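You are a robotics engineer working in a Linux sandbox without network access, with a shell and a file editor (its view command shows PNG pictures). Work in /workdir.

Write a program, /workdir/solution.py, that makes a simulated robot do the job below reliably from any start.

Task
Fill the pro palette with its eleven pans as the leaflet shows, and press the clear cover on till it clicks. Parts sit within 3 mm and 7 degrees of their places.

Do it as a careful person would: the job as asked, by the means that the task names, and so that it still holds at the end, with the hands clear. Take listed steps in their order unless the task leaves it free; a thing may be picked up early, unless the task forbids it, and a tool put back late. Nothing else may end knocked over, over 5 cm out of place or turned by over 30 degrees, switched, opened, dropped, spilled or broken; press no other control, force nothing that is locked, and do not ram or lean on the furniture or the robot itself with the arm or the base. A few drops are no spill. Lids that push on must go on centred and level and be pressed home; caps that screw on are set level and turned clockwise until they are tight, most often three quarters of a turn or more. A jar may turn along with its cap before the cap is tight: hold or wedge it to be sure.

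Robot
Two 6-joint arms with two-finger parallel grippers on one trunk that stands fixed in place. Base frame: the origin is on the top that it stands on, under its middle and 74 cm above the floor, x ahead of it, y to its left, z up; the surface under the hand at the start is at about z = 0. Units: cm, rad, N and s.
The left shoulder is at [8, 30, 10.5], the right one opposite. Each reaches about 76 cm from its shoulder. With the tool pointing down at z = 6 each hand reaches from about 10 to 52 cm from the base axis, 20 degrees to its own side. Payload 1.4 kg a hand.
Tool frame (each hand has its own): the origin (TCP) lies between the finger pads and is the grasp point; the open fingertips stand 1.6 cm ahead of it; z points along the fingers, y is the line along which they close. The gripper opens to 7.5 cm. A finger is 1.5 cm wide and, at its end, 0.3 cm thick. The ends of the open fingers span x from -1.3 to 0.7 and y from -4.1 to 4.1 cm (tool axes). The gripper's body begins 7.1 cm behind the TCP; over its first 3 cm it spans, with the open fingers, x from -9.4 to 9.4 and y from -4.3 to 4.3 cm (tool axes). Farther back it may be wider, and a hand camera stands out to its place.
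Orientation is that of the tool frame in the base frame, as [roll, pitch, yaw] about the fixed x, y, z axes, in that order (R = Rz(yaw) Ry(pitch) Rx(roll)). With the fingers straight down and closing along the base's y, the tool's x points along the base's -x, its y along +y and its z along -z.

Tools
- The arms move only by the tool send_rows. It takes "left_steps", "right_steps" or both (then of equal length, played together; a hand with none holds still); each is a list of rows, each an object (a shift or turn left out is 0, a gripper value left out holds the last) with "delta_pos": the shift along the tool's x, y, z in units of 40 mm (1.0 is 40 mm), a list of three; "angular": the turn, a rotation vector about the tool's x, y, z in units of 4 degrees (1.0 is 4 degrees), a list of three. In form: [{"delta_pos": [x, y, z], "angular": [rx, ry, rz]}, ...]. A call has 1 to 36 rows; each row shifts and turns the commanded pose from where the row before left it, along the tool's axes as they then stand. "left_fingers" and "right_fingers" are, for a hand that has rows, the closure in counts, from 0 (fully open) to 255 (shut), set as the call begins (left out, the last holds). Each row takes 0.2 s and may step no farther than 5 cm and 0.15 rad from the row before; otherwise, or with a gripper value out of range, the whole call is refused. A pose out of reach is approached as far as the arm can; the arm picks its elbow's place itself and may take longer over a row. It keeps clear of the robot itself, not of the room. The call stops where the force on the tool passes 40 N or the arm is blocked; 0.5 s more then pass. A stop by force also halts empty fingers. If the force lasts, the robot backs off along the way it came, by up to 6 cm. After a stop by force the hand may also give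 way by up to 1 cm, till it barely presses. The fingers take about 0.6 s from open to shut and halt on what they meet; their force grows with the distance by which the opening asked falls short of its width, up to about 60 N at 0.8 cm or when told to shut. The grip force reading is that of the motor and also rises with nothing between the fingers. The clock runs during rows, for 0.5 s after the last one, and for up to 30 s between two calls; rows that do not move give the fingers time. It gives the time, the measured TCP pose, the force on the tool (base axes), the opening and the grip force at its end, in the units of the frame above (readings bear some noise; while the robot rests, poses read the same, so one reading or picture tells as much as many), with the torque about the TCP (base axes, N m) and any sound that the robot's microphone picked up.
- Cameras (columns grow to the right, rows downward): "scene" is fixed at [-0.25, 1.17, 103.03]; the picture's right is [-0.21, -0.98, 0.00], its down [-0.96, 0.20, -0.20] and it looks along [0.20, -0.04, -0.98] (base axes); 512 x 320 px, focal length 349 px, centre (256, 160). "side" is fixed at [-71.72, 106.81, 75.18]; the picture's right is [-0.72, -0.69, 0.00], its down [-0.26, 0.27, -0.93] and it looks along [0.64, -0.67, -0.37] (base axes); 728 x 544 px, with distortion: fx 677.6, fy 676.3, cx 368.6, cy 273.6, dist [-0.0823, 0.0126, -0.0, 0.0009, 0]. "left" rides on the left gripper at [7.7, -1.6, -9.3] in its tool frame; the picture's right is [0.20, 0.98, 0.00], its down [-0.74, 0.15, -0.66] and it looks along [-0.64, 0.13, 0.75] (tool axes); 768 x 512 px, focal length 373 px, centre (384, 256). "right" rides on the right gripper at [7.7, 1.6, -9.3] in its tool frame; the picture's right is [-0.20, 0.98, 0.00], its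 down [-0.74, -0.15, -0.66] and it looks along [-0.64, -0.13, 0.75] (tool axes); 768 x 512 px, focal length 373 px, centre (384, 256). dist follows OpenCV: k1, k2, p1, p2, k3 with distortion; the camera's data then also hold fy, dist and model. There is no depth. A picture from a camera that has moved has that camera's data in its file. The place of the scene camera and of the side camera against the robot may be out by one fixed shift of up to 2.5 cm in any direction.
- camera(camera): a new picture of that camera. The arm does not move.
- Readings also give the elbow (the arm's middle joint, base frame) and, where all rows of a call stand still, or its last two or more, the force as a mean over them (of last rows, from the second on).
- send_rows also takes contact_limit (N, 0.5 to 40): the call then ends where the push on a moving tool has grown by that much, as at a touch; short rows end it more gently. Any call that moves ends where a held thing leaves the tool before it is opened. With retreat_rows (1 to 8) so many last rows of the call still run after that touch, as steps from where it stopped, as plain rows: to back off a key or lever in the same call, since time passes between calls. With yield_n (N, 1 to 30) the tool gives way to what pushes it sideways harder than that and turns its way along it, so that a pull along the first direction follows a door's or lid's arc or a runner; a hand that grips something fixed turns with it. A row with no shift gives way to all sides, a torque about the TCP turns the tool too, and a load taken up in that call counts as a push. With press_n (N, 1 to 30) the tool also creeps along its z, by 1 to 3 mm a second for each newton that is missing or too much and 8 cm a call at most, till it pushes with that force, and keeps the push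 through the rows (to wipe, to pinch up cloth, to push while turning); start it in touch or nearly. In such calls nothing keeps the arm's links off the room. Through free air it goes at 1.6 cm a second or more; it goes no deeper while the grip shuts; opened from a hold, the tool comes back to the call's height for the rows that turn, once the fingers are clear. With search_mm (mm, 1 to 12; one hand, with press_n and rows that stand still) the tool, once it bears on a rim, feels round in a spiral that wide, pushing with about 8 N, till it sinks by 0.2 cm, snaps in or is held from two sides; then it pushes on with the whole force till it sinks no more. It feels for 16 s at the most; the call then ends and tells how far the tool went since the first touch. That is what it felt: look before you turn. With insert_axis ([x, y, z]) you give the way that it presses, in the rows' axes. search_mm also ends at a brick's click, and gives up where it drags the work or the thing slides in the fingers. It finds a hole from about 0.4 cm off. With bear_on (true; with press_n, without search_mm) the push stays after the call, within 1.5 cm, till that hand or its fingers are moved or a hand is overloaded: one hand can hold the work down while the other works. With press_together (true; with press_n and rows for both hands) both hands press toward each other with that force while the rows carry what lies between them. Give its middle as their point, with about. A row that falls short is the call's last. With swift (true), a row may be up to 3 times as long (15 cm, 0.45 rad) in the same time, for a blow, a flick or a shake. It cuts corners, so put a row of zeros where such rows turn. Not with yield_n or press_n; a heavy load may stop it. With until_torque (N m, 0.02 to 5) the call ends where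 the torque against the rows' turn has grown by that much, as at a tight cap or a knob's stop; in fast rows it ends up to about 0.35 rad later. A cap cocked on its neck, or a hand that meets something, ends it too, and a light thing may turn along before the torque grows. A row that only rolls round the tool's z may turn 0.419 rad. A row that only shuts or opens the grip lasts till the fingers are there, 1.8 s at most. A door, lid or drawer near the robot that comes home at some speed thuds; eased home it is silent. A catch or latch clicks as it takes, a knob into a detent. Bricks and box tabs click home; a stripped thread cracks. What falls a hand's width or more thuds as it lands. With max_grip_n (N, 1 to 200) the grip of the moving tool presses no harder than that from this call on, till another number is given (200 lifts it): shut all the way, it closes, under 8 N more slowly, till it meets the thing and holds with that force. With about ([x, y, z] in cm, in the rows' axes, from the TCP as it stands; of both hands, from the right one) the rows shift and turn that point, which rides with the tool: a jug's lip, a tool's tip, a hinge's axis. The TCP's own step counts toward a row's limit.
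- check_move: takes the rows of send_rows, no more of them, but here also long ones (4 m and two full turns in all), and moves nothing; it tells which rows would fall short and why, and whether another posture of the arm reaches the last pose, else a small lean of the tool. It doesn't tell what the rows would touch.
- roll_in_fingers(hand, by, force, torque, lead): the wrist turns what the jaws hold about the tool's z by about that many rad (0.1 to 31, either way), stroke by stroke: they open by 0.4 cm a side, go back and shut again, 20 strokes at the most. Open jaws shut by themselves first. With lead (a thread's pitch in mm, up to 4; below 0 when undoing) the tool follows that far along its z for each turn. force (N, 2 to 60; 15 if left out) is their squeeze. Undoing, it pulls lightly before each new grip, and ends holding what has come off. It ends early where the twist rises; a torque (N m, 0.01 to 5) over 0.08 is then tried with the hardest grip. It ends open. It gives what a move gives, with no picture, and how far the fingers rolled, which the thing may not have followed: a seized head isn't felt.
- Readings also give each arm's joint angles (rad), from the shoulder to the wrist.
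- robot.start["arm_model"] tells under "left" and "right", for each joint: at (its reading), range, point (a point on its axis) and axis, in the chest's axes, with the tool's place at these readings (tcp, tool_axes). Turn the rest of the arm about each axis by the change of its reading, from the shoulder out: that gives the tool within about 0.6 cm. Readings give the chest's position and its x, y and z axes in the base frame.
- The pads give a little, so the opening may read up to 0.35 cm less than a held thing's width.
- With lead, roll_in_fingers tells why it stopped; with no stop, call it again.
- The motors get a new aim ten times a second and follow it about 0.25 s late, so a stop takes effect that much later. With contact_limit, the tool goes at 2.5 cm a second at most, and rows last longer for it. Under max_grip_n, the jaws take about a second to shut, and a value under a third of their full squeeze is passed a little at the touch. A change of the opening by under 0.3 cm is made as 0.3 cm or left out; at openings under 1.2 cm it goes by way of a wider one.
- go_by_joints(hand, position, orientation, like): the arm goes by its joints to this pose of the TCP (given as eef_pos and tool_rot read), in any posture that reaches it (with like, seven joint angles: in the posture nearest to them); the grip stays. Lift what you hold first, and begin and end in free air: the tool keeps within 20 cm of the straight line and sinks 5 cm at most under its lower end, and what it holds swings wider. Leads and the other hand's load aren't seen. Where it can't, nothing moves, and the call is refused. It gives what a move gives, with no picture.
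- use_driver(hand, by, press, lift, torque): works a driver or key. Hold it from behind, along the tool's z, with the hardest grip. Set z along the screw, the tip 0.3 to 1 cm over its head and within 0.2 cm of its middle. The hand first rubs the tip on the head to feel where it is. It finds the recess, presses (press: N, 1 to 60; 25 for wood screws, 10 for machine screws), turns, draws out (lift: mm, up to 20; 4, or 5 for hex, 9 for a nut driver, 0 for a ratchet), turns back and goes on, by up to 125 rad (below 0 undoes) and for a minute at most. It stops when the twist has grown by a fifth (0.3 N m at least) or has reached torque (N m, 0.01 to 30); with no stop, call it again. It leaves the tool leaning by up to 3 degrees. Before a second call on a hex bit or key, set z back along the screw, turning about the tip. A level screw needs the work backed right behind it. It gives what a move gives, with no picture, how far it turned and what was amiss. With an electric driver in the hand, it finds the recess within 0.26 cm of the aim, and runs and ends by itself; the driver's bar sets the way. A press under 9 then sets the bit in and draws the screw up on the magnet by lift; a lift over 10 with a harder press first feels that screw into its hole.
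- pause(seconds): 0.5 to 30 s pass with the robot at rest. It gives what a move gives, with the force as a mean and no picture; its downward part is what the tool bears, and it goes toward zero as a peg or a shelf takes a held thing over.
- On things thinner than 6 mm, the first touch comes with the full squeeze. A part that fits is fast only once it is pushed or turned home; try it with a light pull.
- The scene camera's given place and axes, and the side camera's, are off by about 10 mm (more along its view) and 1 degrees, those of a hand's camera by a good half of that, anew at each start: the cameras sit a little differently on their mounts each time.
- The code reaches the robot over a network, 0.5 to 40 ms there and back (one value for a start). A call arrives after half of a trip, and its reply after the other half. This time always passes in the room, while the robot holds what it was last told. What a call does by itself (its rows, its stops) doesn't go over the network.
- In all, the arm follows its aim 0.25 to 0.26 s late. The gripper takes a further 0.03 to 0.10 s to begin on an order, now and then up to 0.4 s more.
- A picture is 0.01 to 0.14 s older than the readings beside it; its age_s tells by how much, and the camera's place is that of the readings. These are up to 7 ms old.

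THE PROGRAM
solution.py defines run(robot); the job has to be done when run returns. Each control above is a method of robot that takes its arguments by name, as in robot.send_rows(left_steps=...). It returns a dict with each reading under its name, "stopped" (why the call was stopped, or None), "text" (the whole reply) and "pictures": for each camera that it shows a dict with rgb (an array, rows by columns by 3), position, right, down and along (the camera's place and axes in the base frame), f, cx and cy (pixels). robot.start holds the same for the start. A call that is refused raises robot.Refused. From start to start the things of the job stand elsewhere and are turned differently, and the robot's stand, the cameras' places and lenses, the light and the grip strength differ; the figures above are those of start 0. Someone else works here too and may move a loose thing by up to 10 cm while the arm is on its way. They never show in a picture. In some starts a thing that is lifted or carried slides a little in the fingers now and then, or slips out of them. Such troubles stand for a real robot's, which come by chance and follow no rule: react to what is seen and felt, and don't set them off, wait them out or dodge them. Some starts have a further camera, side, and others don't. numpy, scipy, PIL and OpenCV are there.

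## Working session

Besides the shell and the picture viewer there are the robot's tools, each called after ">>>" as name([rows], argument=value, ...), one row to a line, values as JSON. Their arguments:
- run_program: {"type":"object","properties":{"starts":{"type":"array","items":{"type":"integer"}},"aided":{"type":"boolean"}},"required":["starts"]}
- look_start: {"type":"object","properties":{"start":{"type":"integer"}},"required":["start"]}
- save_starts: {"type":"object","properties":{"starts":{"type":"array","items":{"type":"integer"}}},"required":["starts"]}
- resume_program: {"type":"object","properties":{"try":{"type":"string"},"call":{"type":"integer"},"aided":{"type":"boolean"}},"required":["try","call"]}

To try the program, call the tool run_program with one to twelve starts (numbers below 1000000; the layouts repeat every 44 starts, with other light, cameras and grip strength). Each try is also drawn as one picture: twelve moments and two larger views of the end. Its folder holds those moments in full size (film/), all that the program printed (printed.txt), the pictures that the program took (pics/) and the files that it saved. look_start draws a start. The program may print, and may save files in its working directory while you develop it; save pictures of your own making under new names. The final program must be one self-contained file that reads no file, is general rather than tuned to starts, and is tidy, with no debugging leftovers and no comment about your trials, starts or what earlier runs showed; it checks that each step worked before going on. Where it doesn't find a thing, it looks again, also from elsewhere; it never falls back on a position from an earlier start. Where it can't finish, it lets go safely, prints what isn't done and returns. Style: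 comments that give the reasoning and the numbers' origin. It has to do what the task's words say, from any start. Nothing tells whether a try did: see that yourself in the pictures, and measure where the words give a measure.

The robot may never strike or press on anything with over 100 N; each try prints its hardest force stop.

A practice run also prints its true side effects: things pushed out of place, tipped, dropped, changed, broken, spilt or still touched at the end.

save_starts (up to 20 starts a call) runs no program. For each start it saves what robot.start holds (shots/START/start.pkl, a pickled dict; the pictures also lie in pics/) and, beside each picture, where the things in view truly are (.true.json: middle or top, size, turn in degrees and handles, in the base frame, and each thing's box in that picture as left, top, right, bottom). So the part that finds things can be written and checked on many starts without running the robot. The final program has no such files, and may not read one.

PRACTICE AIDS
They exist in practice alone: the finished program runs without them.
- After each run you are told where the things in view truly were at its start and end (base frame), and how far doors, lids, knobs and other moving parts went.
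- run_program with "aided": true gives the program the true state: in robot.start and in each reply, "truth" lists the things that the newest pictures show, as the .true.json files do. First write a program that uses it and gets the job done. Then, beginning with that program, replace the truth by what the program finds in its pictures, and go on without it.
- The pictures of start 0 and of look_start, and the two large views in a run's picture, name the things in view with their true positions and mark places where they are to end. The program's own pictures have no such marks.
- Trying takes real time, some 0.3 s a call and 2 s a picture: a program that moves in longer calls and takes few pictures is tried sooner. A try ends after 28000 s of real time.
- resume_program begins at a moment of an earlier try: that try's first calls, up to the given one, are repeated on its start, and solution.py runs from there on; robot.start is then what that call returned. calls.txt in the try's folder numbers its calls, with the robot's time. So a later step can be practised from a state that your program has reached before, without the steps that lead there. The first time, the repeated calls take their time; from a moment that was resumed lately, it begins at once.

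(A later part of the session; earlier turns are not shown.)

```bash
cd /workdir/runs; for s in 195 207 214; do echo == $s; grep -B9 -A12 'shifted' 034_start$s/dbg.txt | cut -c1-190; done
```

```text
== 195
[132]       pre red lip pan expect 0.97 seen 1.03 match 1.00 d [-0.03 -0.29 -0.05] x -0.16 y -0.26 tilt 0.4
[135] look 40 l [38.9  2.7  2.7]  - 
[135]       pre red lip pan expect 0.81 seen 0.95 match 1.00 d [-0.02  0.06 -0.14] x -0.11 y 0.00 tilt 0.1
[138] look 41 l [39.2  2.7  3.1] pal 1.00/86 s3.4 corr 0.16 0.3 
[138]       pre red lip pan expect 0.52 seen 0.33 match 1.00 d [0.01 0.14 0.19] x 0.08 y -0.04 tilt 0.4
[142] look 42 l [39.2  2.6  2.8]  - 
[142]       pre red lip pan expect 0.70 seen 0.68 match 1.00 d [-0.01 -0.05  0.01] x 0.16 y -0.10 tilt 0.4
[143]       shut gap 2.71
[146] look 43 l [26.7 -9.5  7.4] pal 0.98/408 s2.0 corr 0.14 0.3 held d 0.46 0.8 depth 1.13 aside 0.02 up 3.49 tilt 0.6 turn 0.4
[146] !! Setback: the red lip pan has shifted in the fingers
[147] look 44 l [26.7 -9.5  7.4] pal 0.98/408 s0.5 corr 0.00 0.0 held d 0.01 0.1 depth 1.14 aside 0.01 up 3.49 tilt 0.7 turn 0.4
[149] look 45 l [11.8 -6.1  6.7] pal 0.95/376 s2.4 corr 0.20 0.3 held d 0.04 1.7 depth 1.19 aside 15.27 up 2.73 tilt 1.3 turn 0.5
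[153] grip red lip pan at [11.6 -6.1  1.4] tilt 0 right pitch 0 gap 4.4 cost 0.0 direct cpu 19
[156] look 46 r [11.3 -6.4  6.5] pal 0.96/200 s2.6 corr 0.26 0.4 
[156] grip red lip pan at [14.9 -1.6  1.4] tilt 0 right pitch 0 gap 4.4 cost 0.0 direct cpu 20
[158] look 47 r [15.  -1.6  6.8] pal 0.91/347 s1.6 corr 0.03 0.2 
[161] look 48 r [15.  -1.8  2.1] pal 0.90/146 s2.0 corr 0.02 0.1 
[161]       pre red lip pan expect 0.73 seen 0.88 match 1.00 d [ 0.12  0.03 -0.15] x 0.14 y 0.08 tilt 0.5
[164] look 49 r [14.9 -1.7  2.4] pal 0.91/157 s2.5 corr 0.05 0.0 
[164]       pre red lip pan expect 0.62 seen 0.61 match 1.00 d [-0.01  0.01  0.01] x 0.07 y -0.04 tilt 0.4
[165]       shut gap 2.71
[168] look 50 r [26.8 -9.6  7.5] pal 0.99/394 s2.4 corr 0.09 0.2 held d 0.11 1.1 depth 0.72 aside 0.13 up 3.22 tilt 1.0 turn 0.2
--
[279]       entered yellow shadow pan aside 0.04 up 0.08 stretch 1.000
[282] look 77 r [ 22.3 -18.    6.8] pal 0.80/335 s1.3 corr 0.03 0.1 
[282]    home yellow shadow pan True 0.09 -0.04 0.4 0.0
[282] grip blue shadow pan at [52.5 19.   1.2] tilt 0 left pitch 8 gap 4.4 cost 0.2 direct cpu 29
[285] look 78 l [52.4 18.9  6.9]  - 
[290] look 79 l [52.4 18.6  1.7]  - 
[290]       pre blue shadow pan expect 0.69 seen 0.80 match 1.00 d [-0.02  0.05 -0.11] x -0.19 y 0.05 tilt 0.7
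[291]       shut gap 2.71
[295] look 80 l [ 21.9 -14.    7.8] pal 0.99/282 s1.8 corr 0.13 0.1 held d 0.07 0.8 depth 0.85 aside 0.44 up 3.49 tilt 0.7 turn 0.0
[295] !! Setback: the blue shadow pan has shifted in the fingers
[296] look 81 l [ 21.9 -14.    7.8] pal 0.99/282 s0.6 corr 0.01 0.0 held d 0.01 0.0 depth 0.85 aside 0.44 up 3.49 tilt 0.7 turn 0.0
[298] look 82 l [13.2 -7.4  7.2] pal 0.93/390 s2.0 corr 0.12 0.1 held d 0.01 0.0 depth 0.86 aside 11.25 up 2.78 tilt 1.0 turn 0.0
[302] grip blue shadow pan at [13.1 -7.6  1.4] tilt 0 right pitch 0 gap 4.4 cost 0.0 direct cpu 30
[305] look 83 r [12.8 -7.5  6.8] pal 0.95/260 s2.3 corr 0.12 0.2 
[308] look 84 r [13.2 -7.4  2.3] pal 0.98/157 s5.9 corr 0.09 0.1 
[308]       pre blue shadow pan expect 0.60 seen 0.66 match 1.00 d [-0.01 -0.01 -0.06] x -0.01 y 0.04 tilt 0.4
[309]       shut gap 2.71
[312] look 85 r [ 22.3 -14.1   7.6] pal 0.92/324 s2.6 corr 0.07 0.0 held d 0.09 0.5 depth 0.74 aside 0.20 up 3.22 tilt 0.3 turn 0.0
[314] look 86 r [ 22.4 -14.2   5.3] pal 0.97/254 s2.3 corr 0.03 0.1 held d 0.01 0.1 depth 0.73 aside 0.12 up 0.98 tilt 0.7 turn 0.0
[314]       trim 0 miss mm [-0.1 -0.3] height 0.38
[315]       entered blue shadow pan aside 0.04 up 0.02 stretch 1.000
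[318] look 87 r [ 22.4 -14.4   6.9] pal 0.85/319 s2.8 corr 0.03 0.1 
== 207
[218] look 59 r [44.6  2.7  6.9]  - 
[222] look 60 r [44.6  2.8  2.6]  - 
[222]       pre teal shadow pan expect 1.13 seen 1.31 match 0.97 d [ 0.03  0.02 -0.17] x 0.14 y -0.02 tilt 1.0
[225] look 61 r [44.4  2.7  2.9]  - 
[225]       pre teal shadow pan expect 1.02 seen 0.93 match 1.00 d [-0.03  0.02  0.09] x 0.17 y -0.16 tilt 0.9
[229] look 62 r [44.4  2.7  3.1]  - 
[229]       pre teal shadow pan expect 0.64 seen 0.75 match 0.97 d [ 0.04 -0.01 -0.1 ] x 0.18 y -0.12 tilt 0.7
[230]       shut gap 2.66
[233] look 63 r [ 22.7 -12.4   7.3] pal 0.96/281 s2.6 corr 0.08 0.1 held d 0.49 5.5 depth 1.18 aside 0.29 up 3.39 tilt 5.1 turn 0.0
[233] !! Setback: the teal shadow pan has shifted in the fingers
[234] look 64 r [ 22.7 -12.4   7.3] pal 0.98/281 s1.8 corr 0.01 0.1 held d 0.03 0.3 depth 1.20 aside 0.29 up 3.40 tilt 5.1 turn 0.0
[236] look 65 r [22.1 -3.5  7.2]  - held d 0.22 4.8 depth 1.07 aside 9.12 up 3.01 tilt 5.3 turn 0.0
[240] grip teal shadow pan at [22.1 -3.8  2.2] tilt 0 right pitch 0 gap 4.4 cost 0.0 direct cpu 28
[242] look 66 r [22.  -3.8  6.6]  - 
[245] look 67 r [22.4 -3.8  3.2]  - 
[245]       pre teal shadow pan expect 0.61 seen 0.55 match 1.00 d [0.03 0.06 0.06] x 0.09 y 0.05 tilt 0.5
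[246]       shut gap 2.66
[249] look 68 r [ 22.4 -12.8   7.7] pal 1.00/273 s2.3 corr 0.04 0.2 held d 0.39 4.9 depth 0.95 aside 0.22 up 3.52 tilt 4.9 turn 0.0
[251] look 69 r [ 22.7 -12.6   5.2] pal 0.99/233 s1.5 corr 0.05 0.1 held d 0.30 4.2 depth 0.66 aside 0.36 up 0.74 tilt 3.8 turn 0.0
[254]       trim 2 miss mm [0.2 0. ] height 0.31
[255]       entered teal shadow pan aside 0.03 up -0.02 stretch 1.000
[258] look 70 r [ 22.4 -12.8   7. ] pal 0.89/288 s3.7 corr 0.03 0.2 
== 214
[175]       entered green shadow pan aside 0.11 up -0.07 stretch 1.000
[178] look 47 l [ 17.4 -10.3   7. ] pal 0.88/357 s2.0 corr 0.04 0.1 
[178]    home green shadow pan True 0.05 -0.01 0.5 0.0
[178] grip purple shadow pan at [29.3 15.   2.2] tilt 0 left pitch 0 gap 4.4 cost 0.0 direct cpu 18
[180] look 48 l [29.4 15.2  7.2]  - 
[183] look 49 l [29.1 15.1  2.8]  - 
[183]       pre purple shadow pan expect 0.71 seen 0.68 match 1.00 d [ 0.08 -0.1   0.03] x -0.01 y -0.17 tilt 0.5
[184]       shut gap 2.70
[187] look 50 l [17.  -6.8  7.2] pal 0.99/257 s2.9 corr 0.16 0.1 held d 0.56 3.2 depth 1.21 aside 0.67 up 3.40 tilt 3.5 turn 0.0
[187] !! Setback: the purple shadow pan has shifted in the fingers
[188] look 51 l [17.  -6.8  7.2] pal 0.99/257 s1.6 corr 0.01 0.0 held d 0.07 0.8 depth 1.26 aside 0.71 up 3.45 tilt 3.4 turn 0.0
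[190] look 52 l [ 9.6 -6.1  6.5] pal 0.95/358 s3.5 corr 0.14 0.3 held d 0.14 1.3 depth 1.17 aside 7.96 up 2.55 tilt 1.2 turn 0.0
[194] grip purple shadow pan at [ 9.6 -6.1  1.4] tilt 0 right pitch 0 gap 4.4 cost 0.0 direct cpu 21
[197] look 53 r [ 9.5 -6.2  6.5] pal 0.98/272 s2.6 corr 0.15 0.3 
[200] look 54 r [ 9.7 -6.2  2.4] pal 0.91/194 s1.7 corr 0.02 0.1 
[200]       pre purple shadow pan expect 0.50 seen 0.53 match 1.00 d [ 0.02  0.01 -0.03] x 0.10 y -0.00 tilt 0.6
[201]       shut gap 2.65
[204] look 55 r [17.5 -6.8  7.7] pal 0.94/309 s2.1 corr 0.06 0.2 held d 0.11 0.3 depth 0.63 aside 0.09 up 3.25 tilt 0.6 turn 0.0
[206] look 56 r [17.5 -6.6  5.4] pal 0.92/278 s1.7 corr 0.05 0.1 held d 0.01 0.1 depth 0.62 aside 0.20 up 0.99 tilt 1.0 turn 0.0
[209]       trim 3 miss mm [-0.1  0. ] height 0.30
[210]       entered purple shadow pan aside 0.02 up -0.04 stretch 1.000
[213] look 57 r [17.4 -6.7  7. ] pal 0.85/333 s0.9 corr 0.03 0.1 
```

```bash
cd /workdir/src; cat a_geom.py b_things.py c_vision.py
```

```text
"""Fills the pro palette with its eleven pans as its leaflet shows, and presses the clear cover on.

A well is only 0.4 mm wider than its pan on each side, while the arms' readings are some
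millimetres and degrees out. So everything is measured with the hand cameras:

1. Each camera finds its own seat on the hand from the fingers' outline.
2. The palette is looked for and then serves as the gauge for both arms: each sight of it
   corrects a model of the joints' errors.
3. The leaflet (an obstacle), the pans (by colour and shape) and the cover are found.
4. Each pan is looked at again from close by, gripped, measured in the fingers, lined up over its
   well and dipped in. A pan that the gripping arm can't seat is laid down for the other arm.
5. Once a look over the palette shows all pans home, the cover is set on and pressed till it clicks.

Each step is checked; one that didn't work out is tried again in another way.
Units are cm, rad and N. A pose is a 4 x 4 matrix.
"""
import functools
import itertools

import cv2
import numpy as np
from scipy.sparse.csgraph import dijkstra
from scipy.spatial.transform import Rotation

DEG = np.pi / 180
UP = np.array([0, 0, 1.0])


# ---------------------------------------------------------------- poses

def rx(a):
    c, s = np.cos(a), np.sin(a)
    return np.array([[1, 0, 0], [0, c, -s], [0, s, c]])


def ry(a):
    c, s = np.cos(a), np.sin(a)
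    return np.array([[c, 0, s], [0, 1, 0], [-s, 0, c]])


def rz(a):
    c, s = np.cos(a), np.sin(a)
    return np.array([[c, -s, 0], [s, c, 0], [0, 0, 1]])


def frame(R=np.eye(3), p=(0, 0, 0)):
    T = np.eye(4)
    T[:3, :3], T[:3, 3] = R, p
    return T


def shift(x=0, y=0, z=0):
    return frame(p=(x, y, z))


def inv(T):
    return frame(T[:3, :3].T, -T[:3, :3].T @ T[:3, 3])


def apply(T, points):
    return np.asarray(points) @ T[:3, :3].T + T[:3, 3]


def to_pose(d):
    """The pose of a shift (cm) and a rotation vector (rad)."""
    return frame(cv2.Rodrigues(np.array(d[3:], float))[0], d[:3])


def to_vector(T):
    return np.r_[T[:3, 3], Rotation.from_matrix(T[:3, :3]).as_rotvec()]


def yaw_of(T):
    return np.arctan2(T[1, 0], T[0, 0])


def tilt_of(T):
    return np.arccos(np.clip(T[2, 2], -1, 1))


def wrap(a, period=2 * np.pi):
    return (a + period / 2) % period - period / 2


def unit(v):
    v = np.asarray(v, float)
    return v / np.maximum(np.linalg.norm(v, axis=-1, keepdims=True), 1e-9)


def grid(*axes):
    return np.stack(np.meshgrid(*axes), -1).reshape(-1, len(axes))


def span(half, step):
    return np.arange(-round(half / step), round(half / step) + 1) * step


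def level(T):
    return frame(rz(yaw_of(T)), T[:3, 3])


def pointing_down(yaw, pitch=0.0):
    """Tool axes with the fingers down; the hand faces `yaw`, and `pitch` swings the tips that way."""
    return rz(yaw) @ ry(-pitch) @ np.diag([-1.0, 1, -1])


# ---------------------------------------------------------------- arm geometry
# Lengths and joint ranges are those of robot.start["arm_model"]; the arms mirror each other.

SIDE = {"left": 1.0, "right": -1.0}
UPPER_ARM, FOREARM, WRIST, HAND = 26.4, (24.5, 6.0), 7.4, (16.63, 4.4)
Q_LOW = np.array([-2.583, -1.536, 0.035, -1.536, 0.035, -2.059])
Q_HIGH = np.array([3.019, 2.059, 3.054, 1.536, 3.107, 2.059])
TOOL_IN_FLANGE = np.array([[0, 0, 1.0], [0, 1, 0], [-1, 0, 0]])


def shoulder(hand):
    return np.array([6, 30 * SIDE[hand], 10.49])


def around(hand, swing, radius, z, roll=0.0, pitch=0.0):
    """A tool pose given round the arm's own axis."""
    x, y, _ = shoulder(hand)
    return frame(pointing_down(swing + roll, pitch), (x + radius * np.cos(swing), y + radius * np.sin(swing), z))


def radius_of(hand, T):
    return np.linalg.norm(T[:2, 3] - shoulder(hand)[:2])


def chain(hand, q):
    """The tool's pose, and a point on and the direction of each joint's axis."""
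    s = SIDE[hand]
    R1 = rz(-s * q[0])
    p2 = shoulder(hand) + R1 @ [2, 0, 0]
    R2 = R1 @ ry(q[1])
    p3 = p2 + R2 @ [0, 0, UPPER_ARM]
    R3 = R2 @ ry(q[2] - np.pi / 2)
    p4 = p3 + R3 @ [FOREARM[0], 0, FOREARM[1]]
    R4 = R3 @ ry(q[3])
    p5 = p4 + R4 @ [WRIST, 0, 0]
    R5 = R4 @ rz(s * (q[4] - np.pi / 2))
    R6 = R5 @ rx(-s * q[5])
    tool = frame(R6 @ TOOL_IN_FLANGE, p5 + R6 @ [HAND[0], 0, -HAND[1]])
    points = np.array([shoulder(hand), p2, p3, p4, p5, p5])
    axes = np.array([[0, 0, -s], R1[:, 1], R1[:, 1], R1[:, 1], s * R4[:, 2], -s * R5[:, 0]])
    return tool, points, axes


def forward(hand, q):
    return chain(hand, q)[0]


def inverse(hand, T):
    """The elbow-up joint angles for a tool pose; beyond the arm's length, those of the stretched arm."""
    s, R = SIDE[hand], T[:3, :3]
    wrist = T[:3, 3] - HAND[0] * R[:, 2] - HAND[1] * R[:, 0] - shoulder(hand)
    swing = np.arctan2(wrist[1], wrist[0])
    M = rz(-swing) @ R @ TOOL_IN_FLANGE.T
    dip = np.arctan2(-M[2, 0], M[0, 0])
    r = np.hypot(wrist[0], wrist[1]) - 2 - WRIST * np.cos(dip)
    z = wrist[2] + WRIST * np.sin(dip)
    fore = np.hypot(*FOREARM)
    cosine = np.clip((r * r + z * z - UPPER_ARM ** 2 - fore ** 2) / (2 * UPPER_ARM * fore), -1, 1)
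    bend = np.arccos(cosine)
    q2 = np.arctan2(r, z) - np.arctan2(fore * np.sin(bend), UPPER_ARM + fore * cosine)
    q3 = bend + np.arctan2(FOREARM[1], FOREARM[0])
    return np.array([-s * swing, q2, q3, dip - q2 - q3 + np.pi / 2,
                     np.pi / 2 + s * np.arcsin(np.clip(M[1, 0], -1, 1)), -s * np.arctan2(-M[1, 2], M[1, 1])])


def gravity_torque(hand, q):
    """Rough joint torques (N m) from the links' weight; only their pattern matters, for the sag."""
    tool, p, axes = chain(hand, q)
    centres = np.array([(p[1] + p[2]) / 2, (p[2] + p[3]) / 2, (p[3] + p[4]) / 2, p[4], apply(tool, [-4, 0, -10])])
    weights = 9.81 * np.array([1.5, 1.0, 0.45, 0.4, 0.8])
    torque = np.zeros(6)
    for j in range(1, 6):
        lever = weights[j - 1:] @ (centres[j - 1:] - p[j]) / 100
        torque[j] = lever[0] * axes[j, 1] - lever[1] * axes[j, 0]
    return torque


def jacobian(hand, q, at):
    """Shift of the point `at` and turn (base axes) for a radian of each joint."""
    _, p, axes = chain(hand, q)
    return np.vstack([np.cross(axes, at - p).T, axes.T])


# ---------------------------------------------------------------- the things
# Sizes (cm) were measured in hand-camera pictures. Each thing's frame has z up and its origin in
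# the middle of its top face; the leaflet's lies in the middle of its foot.

TABLE_BACK = -5.0                 # the table ends a little behind the post's foot
BOARD_TOP = 0.8
BOARD_HALF, BOARD_MIDDLE = (14.0, 28.0), 5.0   # its brackets hold the palette 5 cm off its middle
PALETTE_TOP = 2.8
INSERT_HALF = (6.265, 9.465)      # the palette's raised middle, which holds the wells
CASE_HALF = (6.6, 9.8)            # the palette's outline, and the cover's
WALL_HALF = (6.575, 9.775)        # the palette's wall shows its rounded edges a little inside that,
WALL_LEDGE, WALL_FOOT = 0.68, 1.86  # this far under the top
PAN_HEIGHT = 1.4
PAN_RIM = 0.155                   # bare metal round the colour
SQUARE_RIM = 0.145                # as it shows on a square pan, unless the fingers shade it
METAL = np.array([0.97, 1, 1.04])  # its tint
WELL_PLAY = 0.04                  # a well is this much wider than its pan on each side
SEAT_DEPTH = 0.6                  # how far a pan sinks into its well, and the cover over the insert
COVER_HEIGHT = 2.0                # without its handle
BAND_WIDTH = 0.32                 # the gold frame on its top
HANDLE_HALF, HANDLE_HEIGHT = (0.8, 2.25), 1.4
GOLD = np.array([178.0, 155, 88])
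LEAFLET_HALF, LEAFLET_LENGTH, LEAFLET_LEAN = 21.0, 30.7, 30 * DEG
# The leaflet's eight pictures: from, to (to the left), from, to (up the sheet), darkness.
LEAFLET_PRINT = [(11.3, 20, 3, 11.3, 0.45), (1, 9.4, 3.5, 7.5, 0.3), (-9.2, -0.9, 5.2, 9.7, 0.6),
                 (-19.7, -10.6, 3.9, 10, 0.65), (11, 19, 17.2, 22, 0.8), (1, 9.3, 16.9, 22, 0.45),
                 (-9.2, -0.9, 16.9, 22, 0.45), (-19.2, -10.9, 16.9, 22, 0.45)]


def circle(radius, z=0.0, count=40):
    """Points on an outline and their outward normals."""
    a = (np.arange(count) + 0.5) * 2 * np.pi / count
    out = np.c_[np.cos(a), np.sin(a), np.zeros(count)]
    return radius * out + [0, 0, z], out


def rectangle(half_x, half_y, z=0.0, count=10, corner=0.3):
    """As circle(), with `count` points a side and none within `corner` of a corner."""
    points, normals = [], []
    for nx, ny in ((1, 0), (0, 1), (-1, 0), (0, -1)):
        along = np.linspace(-1, 1, count)[:, None] * ((half_y if nx else half_x) - corner)
        points.append([nx * half_x, ny * half_y, z] + along * [-ny, nx, 0])
        normals.append(np.tile([nx, ny, 0.0], (count, 1)))
    return np.vstack(points), np.vstack(normals)


class Part:
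    """A pan or the cover: a flat block that has a seat on the palette."""

    def __init__(self, name, colour, half, height, seat, is_round=False):
        self.name, self.colour, self.half, self.height = name, np.array(colour, float), half, height
        self.is_round, self.is_cover = is_round, name == "cover"
        self.seat = shift(*seat, height - SEAT_DEPTH)  # its pose in the palette's frame when it is home
        self.pose = None                               # where it was last seen, in the base frame
        self.doubt = np.inf                            # and how far that may be out
        self.seated = self.handled = False

    def note(self, pose, doubt):
        """Takes a new sighting, turned as nearly like the last one as its symmetry allows."""
        if self.is_round:
            pose = to_pose(np.r_[pose[:3, 3], unit(np.cross(UP, pose[:3, 2])) * tilt_of(pose)])
        elif self.pose is not None:
            pose = max((pose @ frame(rz(turn)) for turn in self.symmetry), key=lambda T: T[:3, 0] @ self.pose[:3, 0])
        self.pose, self.doubt = level(pose) if tilt_of(pose) < 2.5 * DEG else pose, doubt

    def outline(self, grow=0.0, z=0.0):
        if self.is_round:
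            return circle(self.half[0] + grow, z)
        return rectangle(self.half[0] + grow, self.half[1] + grow, z)

    def hull(self, grow=0.0):
        if self.is_round:
            ring = circle(self.half[0] + grow, 0, 12)[0]
        else:
            ring = rectangle(self.half[0] + grow, self.half[1] + grow, 0, 4, 0)[0]
        return np.vstack([ring, ring - [0, 0, self.height]])

    @property
    def symmetry(self):
        """The turns about z after which it looks the same."""
        count = 24 if self.is_round else 4 if self.half[0] == self.half[1] else 2
        return np.arange(count) * 2 * np.pi / count


def make_pans():
    """The pans in the leaflet's order (its steps 2 to 5), each with the well that it shows for it.

    The palette's x runs from the row of small round wells to the big ones. The colours are RGB
    in pictures that are balanced so that the fingers come out grey.
    """
    small, big, oblong = (1.4, 1.4), (2.6, 2.6), (1.4, 2.6)
    table = [("highlighter", (218, 213, 197), oblong, (4.1, -6.4), False),
             ("contour", (82, 56, 47), oblong, (4.1, -0.2), False),
             ("face powder", (174, 147, 117), big, (3.0, 6.3), True),
             ("orange lip", (190, 106, 51), small, (0, -7.6), False),
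             ("pink lip", (203, 126, 164), small, (0, -3.3), False),
             ("red lip", (148, 47, 53), small, (0, 1.0), False),
             ("green shadow", (89, 119, 47), small, (-4.2, 0), True),
             ("purple shadow", (97, 60, 144), small, (-4.2, 3.8), True),
             ("teal shadow", (43, 133, 134), small, (-4.2, 7.6), True),
             ("yellow shadow", (200, 173, 49), small, (-4.2, -7.6), True),
             ("blue shadow", (49, 69, 148), small, (-4.2, -3.8), True)]
    return [Part(name + " pan", colour, half, PAN_HEIGHT, well, is_round) for name, colour, half, well, is_round in table]


def on_leaflet(left, up):
    """Points of the leaning sheet in the leaflet's frame."""
    return np.c_[up * np.sin(LEAFLET_LEAN), left, up * np.cos(LEAFLET_LEAN)]


# ---------------------------------------------------------------- fitting models to edges

# The hand cameras' data; a pixel's middle has a whole number here, so the centre is half a pixel less.
FOCAL, CENTRE, WIDTH, HEIGHT = 373.0, np.array([383.5, 255.5]), 768, 512
GREY = np.ones(3) / 3


def project(points):
    return points[..., :2] / np.maximum(points[..., 2:], 0.5) * FOCAL + CENTRE


def sample(image, xy):
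    xy = np.asarray(xy, np.float32)
    return cv2.remap(image, xy[..., 0], xy[..., 1], cv2.INTER_CUBIC, borderMode=cv2.BORDER_REPLICATE)


def chroma(colour):
    """The direction in RGB in which this colour differs from grey."""
    return unit(colour - np.mean(colour))


class Edges:
    """Points on a model's edges, with the edge's direction, the way out across it, and the mix
    of R, G and B that rises on that way out. A rise beyond `ceiling` belongs to the background;
    `play` (cm) is how far the edge may be from where the model has it."""

    def __init__(self, points, out, rises, along=None, ceiling=np.inf, play=0.0):
        self.points, self.out = points, out
        self.rises = np.broadcast_to(rises, points.shape)
        self.along = np.c_[-out[:, 1], out[:, 0], out[:, 2] * 0] if along is None else along
        self.ceiling, self.play = np.broadcast_to(ceiling, len(points)), np.broadcast_to(play, len(points))

    def __getitem__(self, keep):
        return Edges(**{name: values[keep] for name, values in vars(self).items()})

    def __add__(self, other):
        return Edges(**{name: np.concatenate([values, getattr(other, name)]) for name, values in vars(self).items()})

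    def in_picture(self, T):
        """Pixel places and outward pixel normals when the model stands at T before the camera."""
        u = project(apply(T, self.points))
        t = project(apply(T, self.points + 0.01 * self.along)) - u
        n = unit(np.c_[t[:, 1], -t[:, 0]])
        out = project(apply(T, self.points + 0.01 * self.out)) - u
        return u, n * np.sign((n * out).sum(1))[:, None]


def cover_up(mask, points, margin=3):
    """Marks in the mask what the hull of these points (camera frame) hides."""
    if (points[:, 2] > 1).all():
        hull = cv2.convexHull(np.round(project(points)).astype(np.int32))
        cv2.fillConvexPoly(mask, hull, 1)
        cv2.polylines(mask, [hull], True, 1, 2 * margin)


def visible(mask, u):
    x, y = np.round(np.clip(u, 0, [WIDTH - 1, HEIGHT - 1])).astype(int).T
    return (x > 3) & (x < WIDTH - 4) & (y > 3) & (y < HEIGHT - 4) & (mask[y, x] == 0)


def find_edges(image, u, n, edges, reach):
    """How far along its normal the steepest rise lies from each point (px), and how steep it is."""
    s = np.arange(-reach - 1, reach + 1.01, 0.5)
    line = u[:, None] + s[None, :, None] * n[:, None]
    side = np.c_[-n[:, 1], n[:, 0]][:, None]
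    profile = np.einsum("ijk,ik->ij", sum(sample(image, line + a * side) for a in (-1.2, 0, 1.2)) / 3, edges.rises)
    profile = np.minimum(profile, edges.ceiling[:, None])
    slope, s = profile[:, 2:] - profile[:, :-2], s[1:-1]
    peak = (slope[:, 1:-1] >= slope[:, :-2]) & (slope[:, 1:-1] >= slope[:, 2:])
    score = np.where(peak, slope[:, 1:-1] * np.exp(-0.5 * (s[1:-1] / reach) ** 2), 0)
    rows, i = np.arange(len(u)), score.argmax(1) + 1
    before, top, after = slope[rows, i - 1], slope[rows, i], slope[rows, i + 1]
    offset = s[i] + np.clip(0.25 * (before - after) / np.minimum(before - 2 * top + after, -1e-6), -0.5, 0.5)
    return offset, np.where(score.max(1) > 0, top, 0)


class Fit:
    """A model's pose before the camera, drawn onto the picture's edges.

    `spread` says how far the guess may be out (cm and rad, in the model's axes); `reaches` are
    the search distances (px) of the passes. Afterwards `match` is the share of the visible edge
    points that lie on an edge, `seen` their number, and `information` the inverse covariance.
    """

    def __init__(self, image, mask, edges, guess, spread, reaches, weakest=2.0):
        self.pose, self.match, self.seen, self.information = guess, 0.0, 0, np.zeros((6, 6))
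        prior = np.diag(1 / np.square(spread))
        for reach in reaches:
            u, n = edges.in_picture(self.pose)
            keep = visible(mask, u) & (apply(self.pose, edges.points)[:, 2] > 2)
            self.seen = int(keep.sum())
            if self.seen < 8:
                self.match = 0.0
                return
            points, u, n = edges.points[keep], u[keep], n[keep]
            offset, strength = find_edges(image, u, n, edges[keep], reach)
            target, found = u + offset[:, None] * n, strength > weakest
            # Edges are good to about 0.2 px, but neighbours err alike: count each as 0.6 px.
            play = edges.play[keep] * FOCAL / apply(self.pose, points)[:, 2]
            sigma = max(0.6, reach / 4) + 2 * play
            for soft in (reach / 2, reach / 4, reach / 5, reach / 5):
                P = apply(self.pose, points)
                miss = ((project(P) - target) * n).sum(1)
                grad = FOCAL / P[:, 2:] * np.c_[n, -(n * P[:, :2]).sum(1) / P[:, 2]] @ self.pose[:3, :3]
                J = np.c_[grad, np.cross(points, grad)]
                weight = found / (1 + (miss / (soft + play)) ** 2) / sigma ** 2
                self.information = J.T @ (weight[:, None] * J)
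                pull = J.T @ (weight * miss) + prior @ to_vector(inv(guess) @ self.pose)
                self.pose = self.pose @ to_pose(-np.linalg.solve(self.information + prior, pull))
            self.match = float(np.mean(found & (np.abs(miss) < 0.8 + play)))


def slide(image, mask, edges, poses, shifts, blur, cap):
    """A coarse, wide search: which of these poses, shifted, has the picture rise most across the edges."""
    soft = np.log(cv2.GaussianBlur(image, (0, 0), blur) + 10)
    gx, gy = (cv2.Sobel(soft, cv2.CV_32F, a, 1 - a) / 8 * (mask == 0)[..., None] for a in (1, 0))
    best, best_score = poses[0], -np.inf
    for T in poses:
        n = edges.in_picture(T)[1]
        u = project(apply(T, edges.points)[None] + shifts[:, None]).astype(np.float32)
        rise = sum(np.einsum("ijk,jk->ij", cv2.remap(g, u[..., 0], u[..., 1], cv2.INTER_NEAREST), n[:, [k]] * edges.rises)
                   for k, g in enumerate((gx, gy)))
        score = np.clip(rise, -cap, cap).mean(1)
        if score.max() > best_score:
            best, best_score = frame(p=shifts[score.argmax()]) @ T, score.max()
    return best


# ---------------------------------------------------------------- the fingers in the picture
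# Corners of one finger as (x, outward from its pad, z) in the tool frame, triangulated from both
# hand cameras: the tip's three, then two up the edge that faces the camera, two up the far edge.
FINGER = np.array([[0.495, 0.001, 1.385], [0.565, 0.268, 1.422], [-0.541, 0, 1.37],
                   [0.575, 0.753, -1.336], [0.59, 1.859, -4.0], [-1.873, 0.008, -0.1], [-3.779, 0.14, -2.2]])
TIP = 1.4


def nominal_mount(hand):
    """The hand camera in the tool frame, as the robot's description gives it."""
    s = SIDE[hand]
    along = unit([-0.643, 0.133 * s, 0.754])
    right = np.array([0.2035 * s, 0.979, 0])
    right = unit(right - along * (right @ along))
    return frame(np.array([right, np.cross(along, right), along]).T, [7.73, -1.59 * s, -9.32])


def finger_edges(gap):
    """The outline of the open, dark fingers against a lighter ground."""
    points, along, out = [], [], []
    for s in (1, -1):
        corner = FINGER * [1, s, 1] + [0, s * gap / 2, 0]
        for a, b, count, start, end, way in ((0, 1, 2, 0.3, 0.7, (0, 0, 1)), (1, 3, 10, 0.1, 0.93, (0, s, 0)),
                                             (3, 4, 12, 0.07, 1, (0, s, 0)), (0, 2, 5, 0.2, 0.85, (0, -s, 0)),
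                                             (2, 5, 8, 0.12, 1, (0, -s, 0)), (5, 6, 8, 0, 1, (0, -s, 0))):
            points.append(corner[a] + np.linspace(start, end, count)[:, None] * (corner[b] - corner[a]))
            along += [corner[b] - corner[a]] * count
            out += [way] * count
    return Edges(np.vstack(points), np.array(out, float), GREY, np.array(along))


def finger_mask(mount, gap):
    """What the fingers and the gripper's body hide."""
    mask = np.zeros((HEIGHT, WIDTH), np.uint8)
    tip = np.vstack([FINGER[[0, 1, 2, 3, 5]], [[0.6, 0, -1.4], [-0.55, 0.27, 1.4], [-2.9, 0.75, -1.3]]])
    root = np.vstack([FINGER[[3, 4, 5, 6]], [[0.6, 0, -1.4], [0.7, 0, -6.5], [0.7, 2.6, -5.6], [-8.2, 0, -7]]])
    for s, part in itertools.product((1, -1), (tip, root)):
        cover_up(mask, apply(inv(mount), part * [1, s, 1] + [0, s * gap / 2, 0]))
    mask[430:] = 1
    return mask


def prepare(rgb):
    return cv2.GaussianBlur(np.asarray(rgb, np.float32), (0, 0), 0.6)


def fit_mount(hand, image, gap):
    """The tool's pose before its camera, from the open fingers' outline."""
    edges, free = finger_edges(gap), np.zeros((HEIGHT, WIDTH), np.uint8)
    shifts = grid(span(1.75, 0.125), span(1.75, 0.125), span(2.2, 0.2))
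    guess = slide(image, free, edges, [inv(nominal_mount(hand))], shifts, 2.5, 0.06)
    return Fit(image, free, edges, guess, [0.5, 0.5, 0.5, 0.008, 0.008, 0.008], (10, 6, 3, 2, 2), 6)
```

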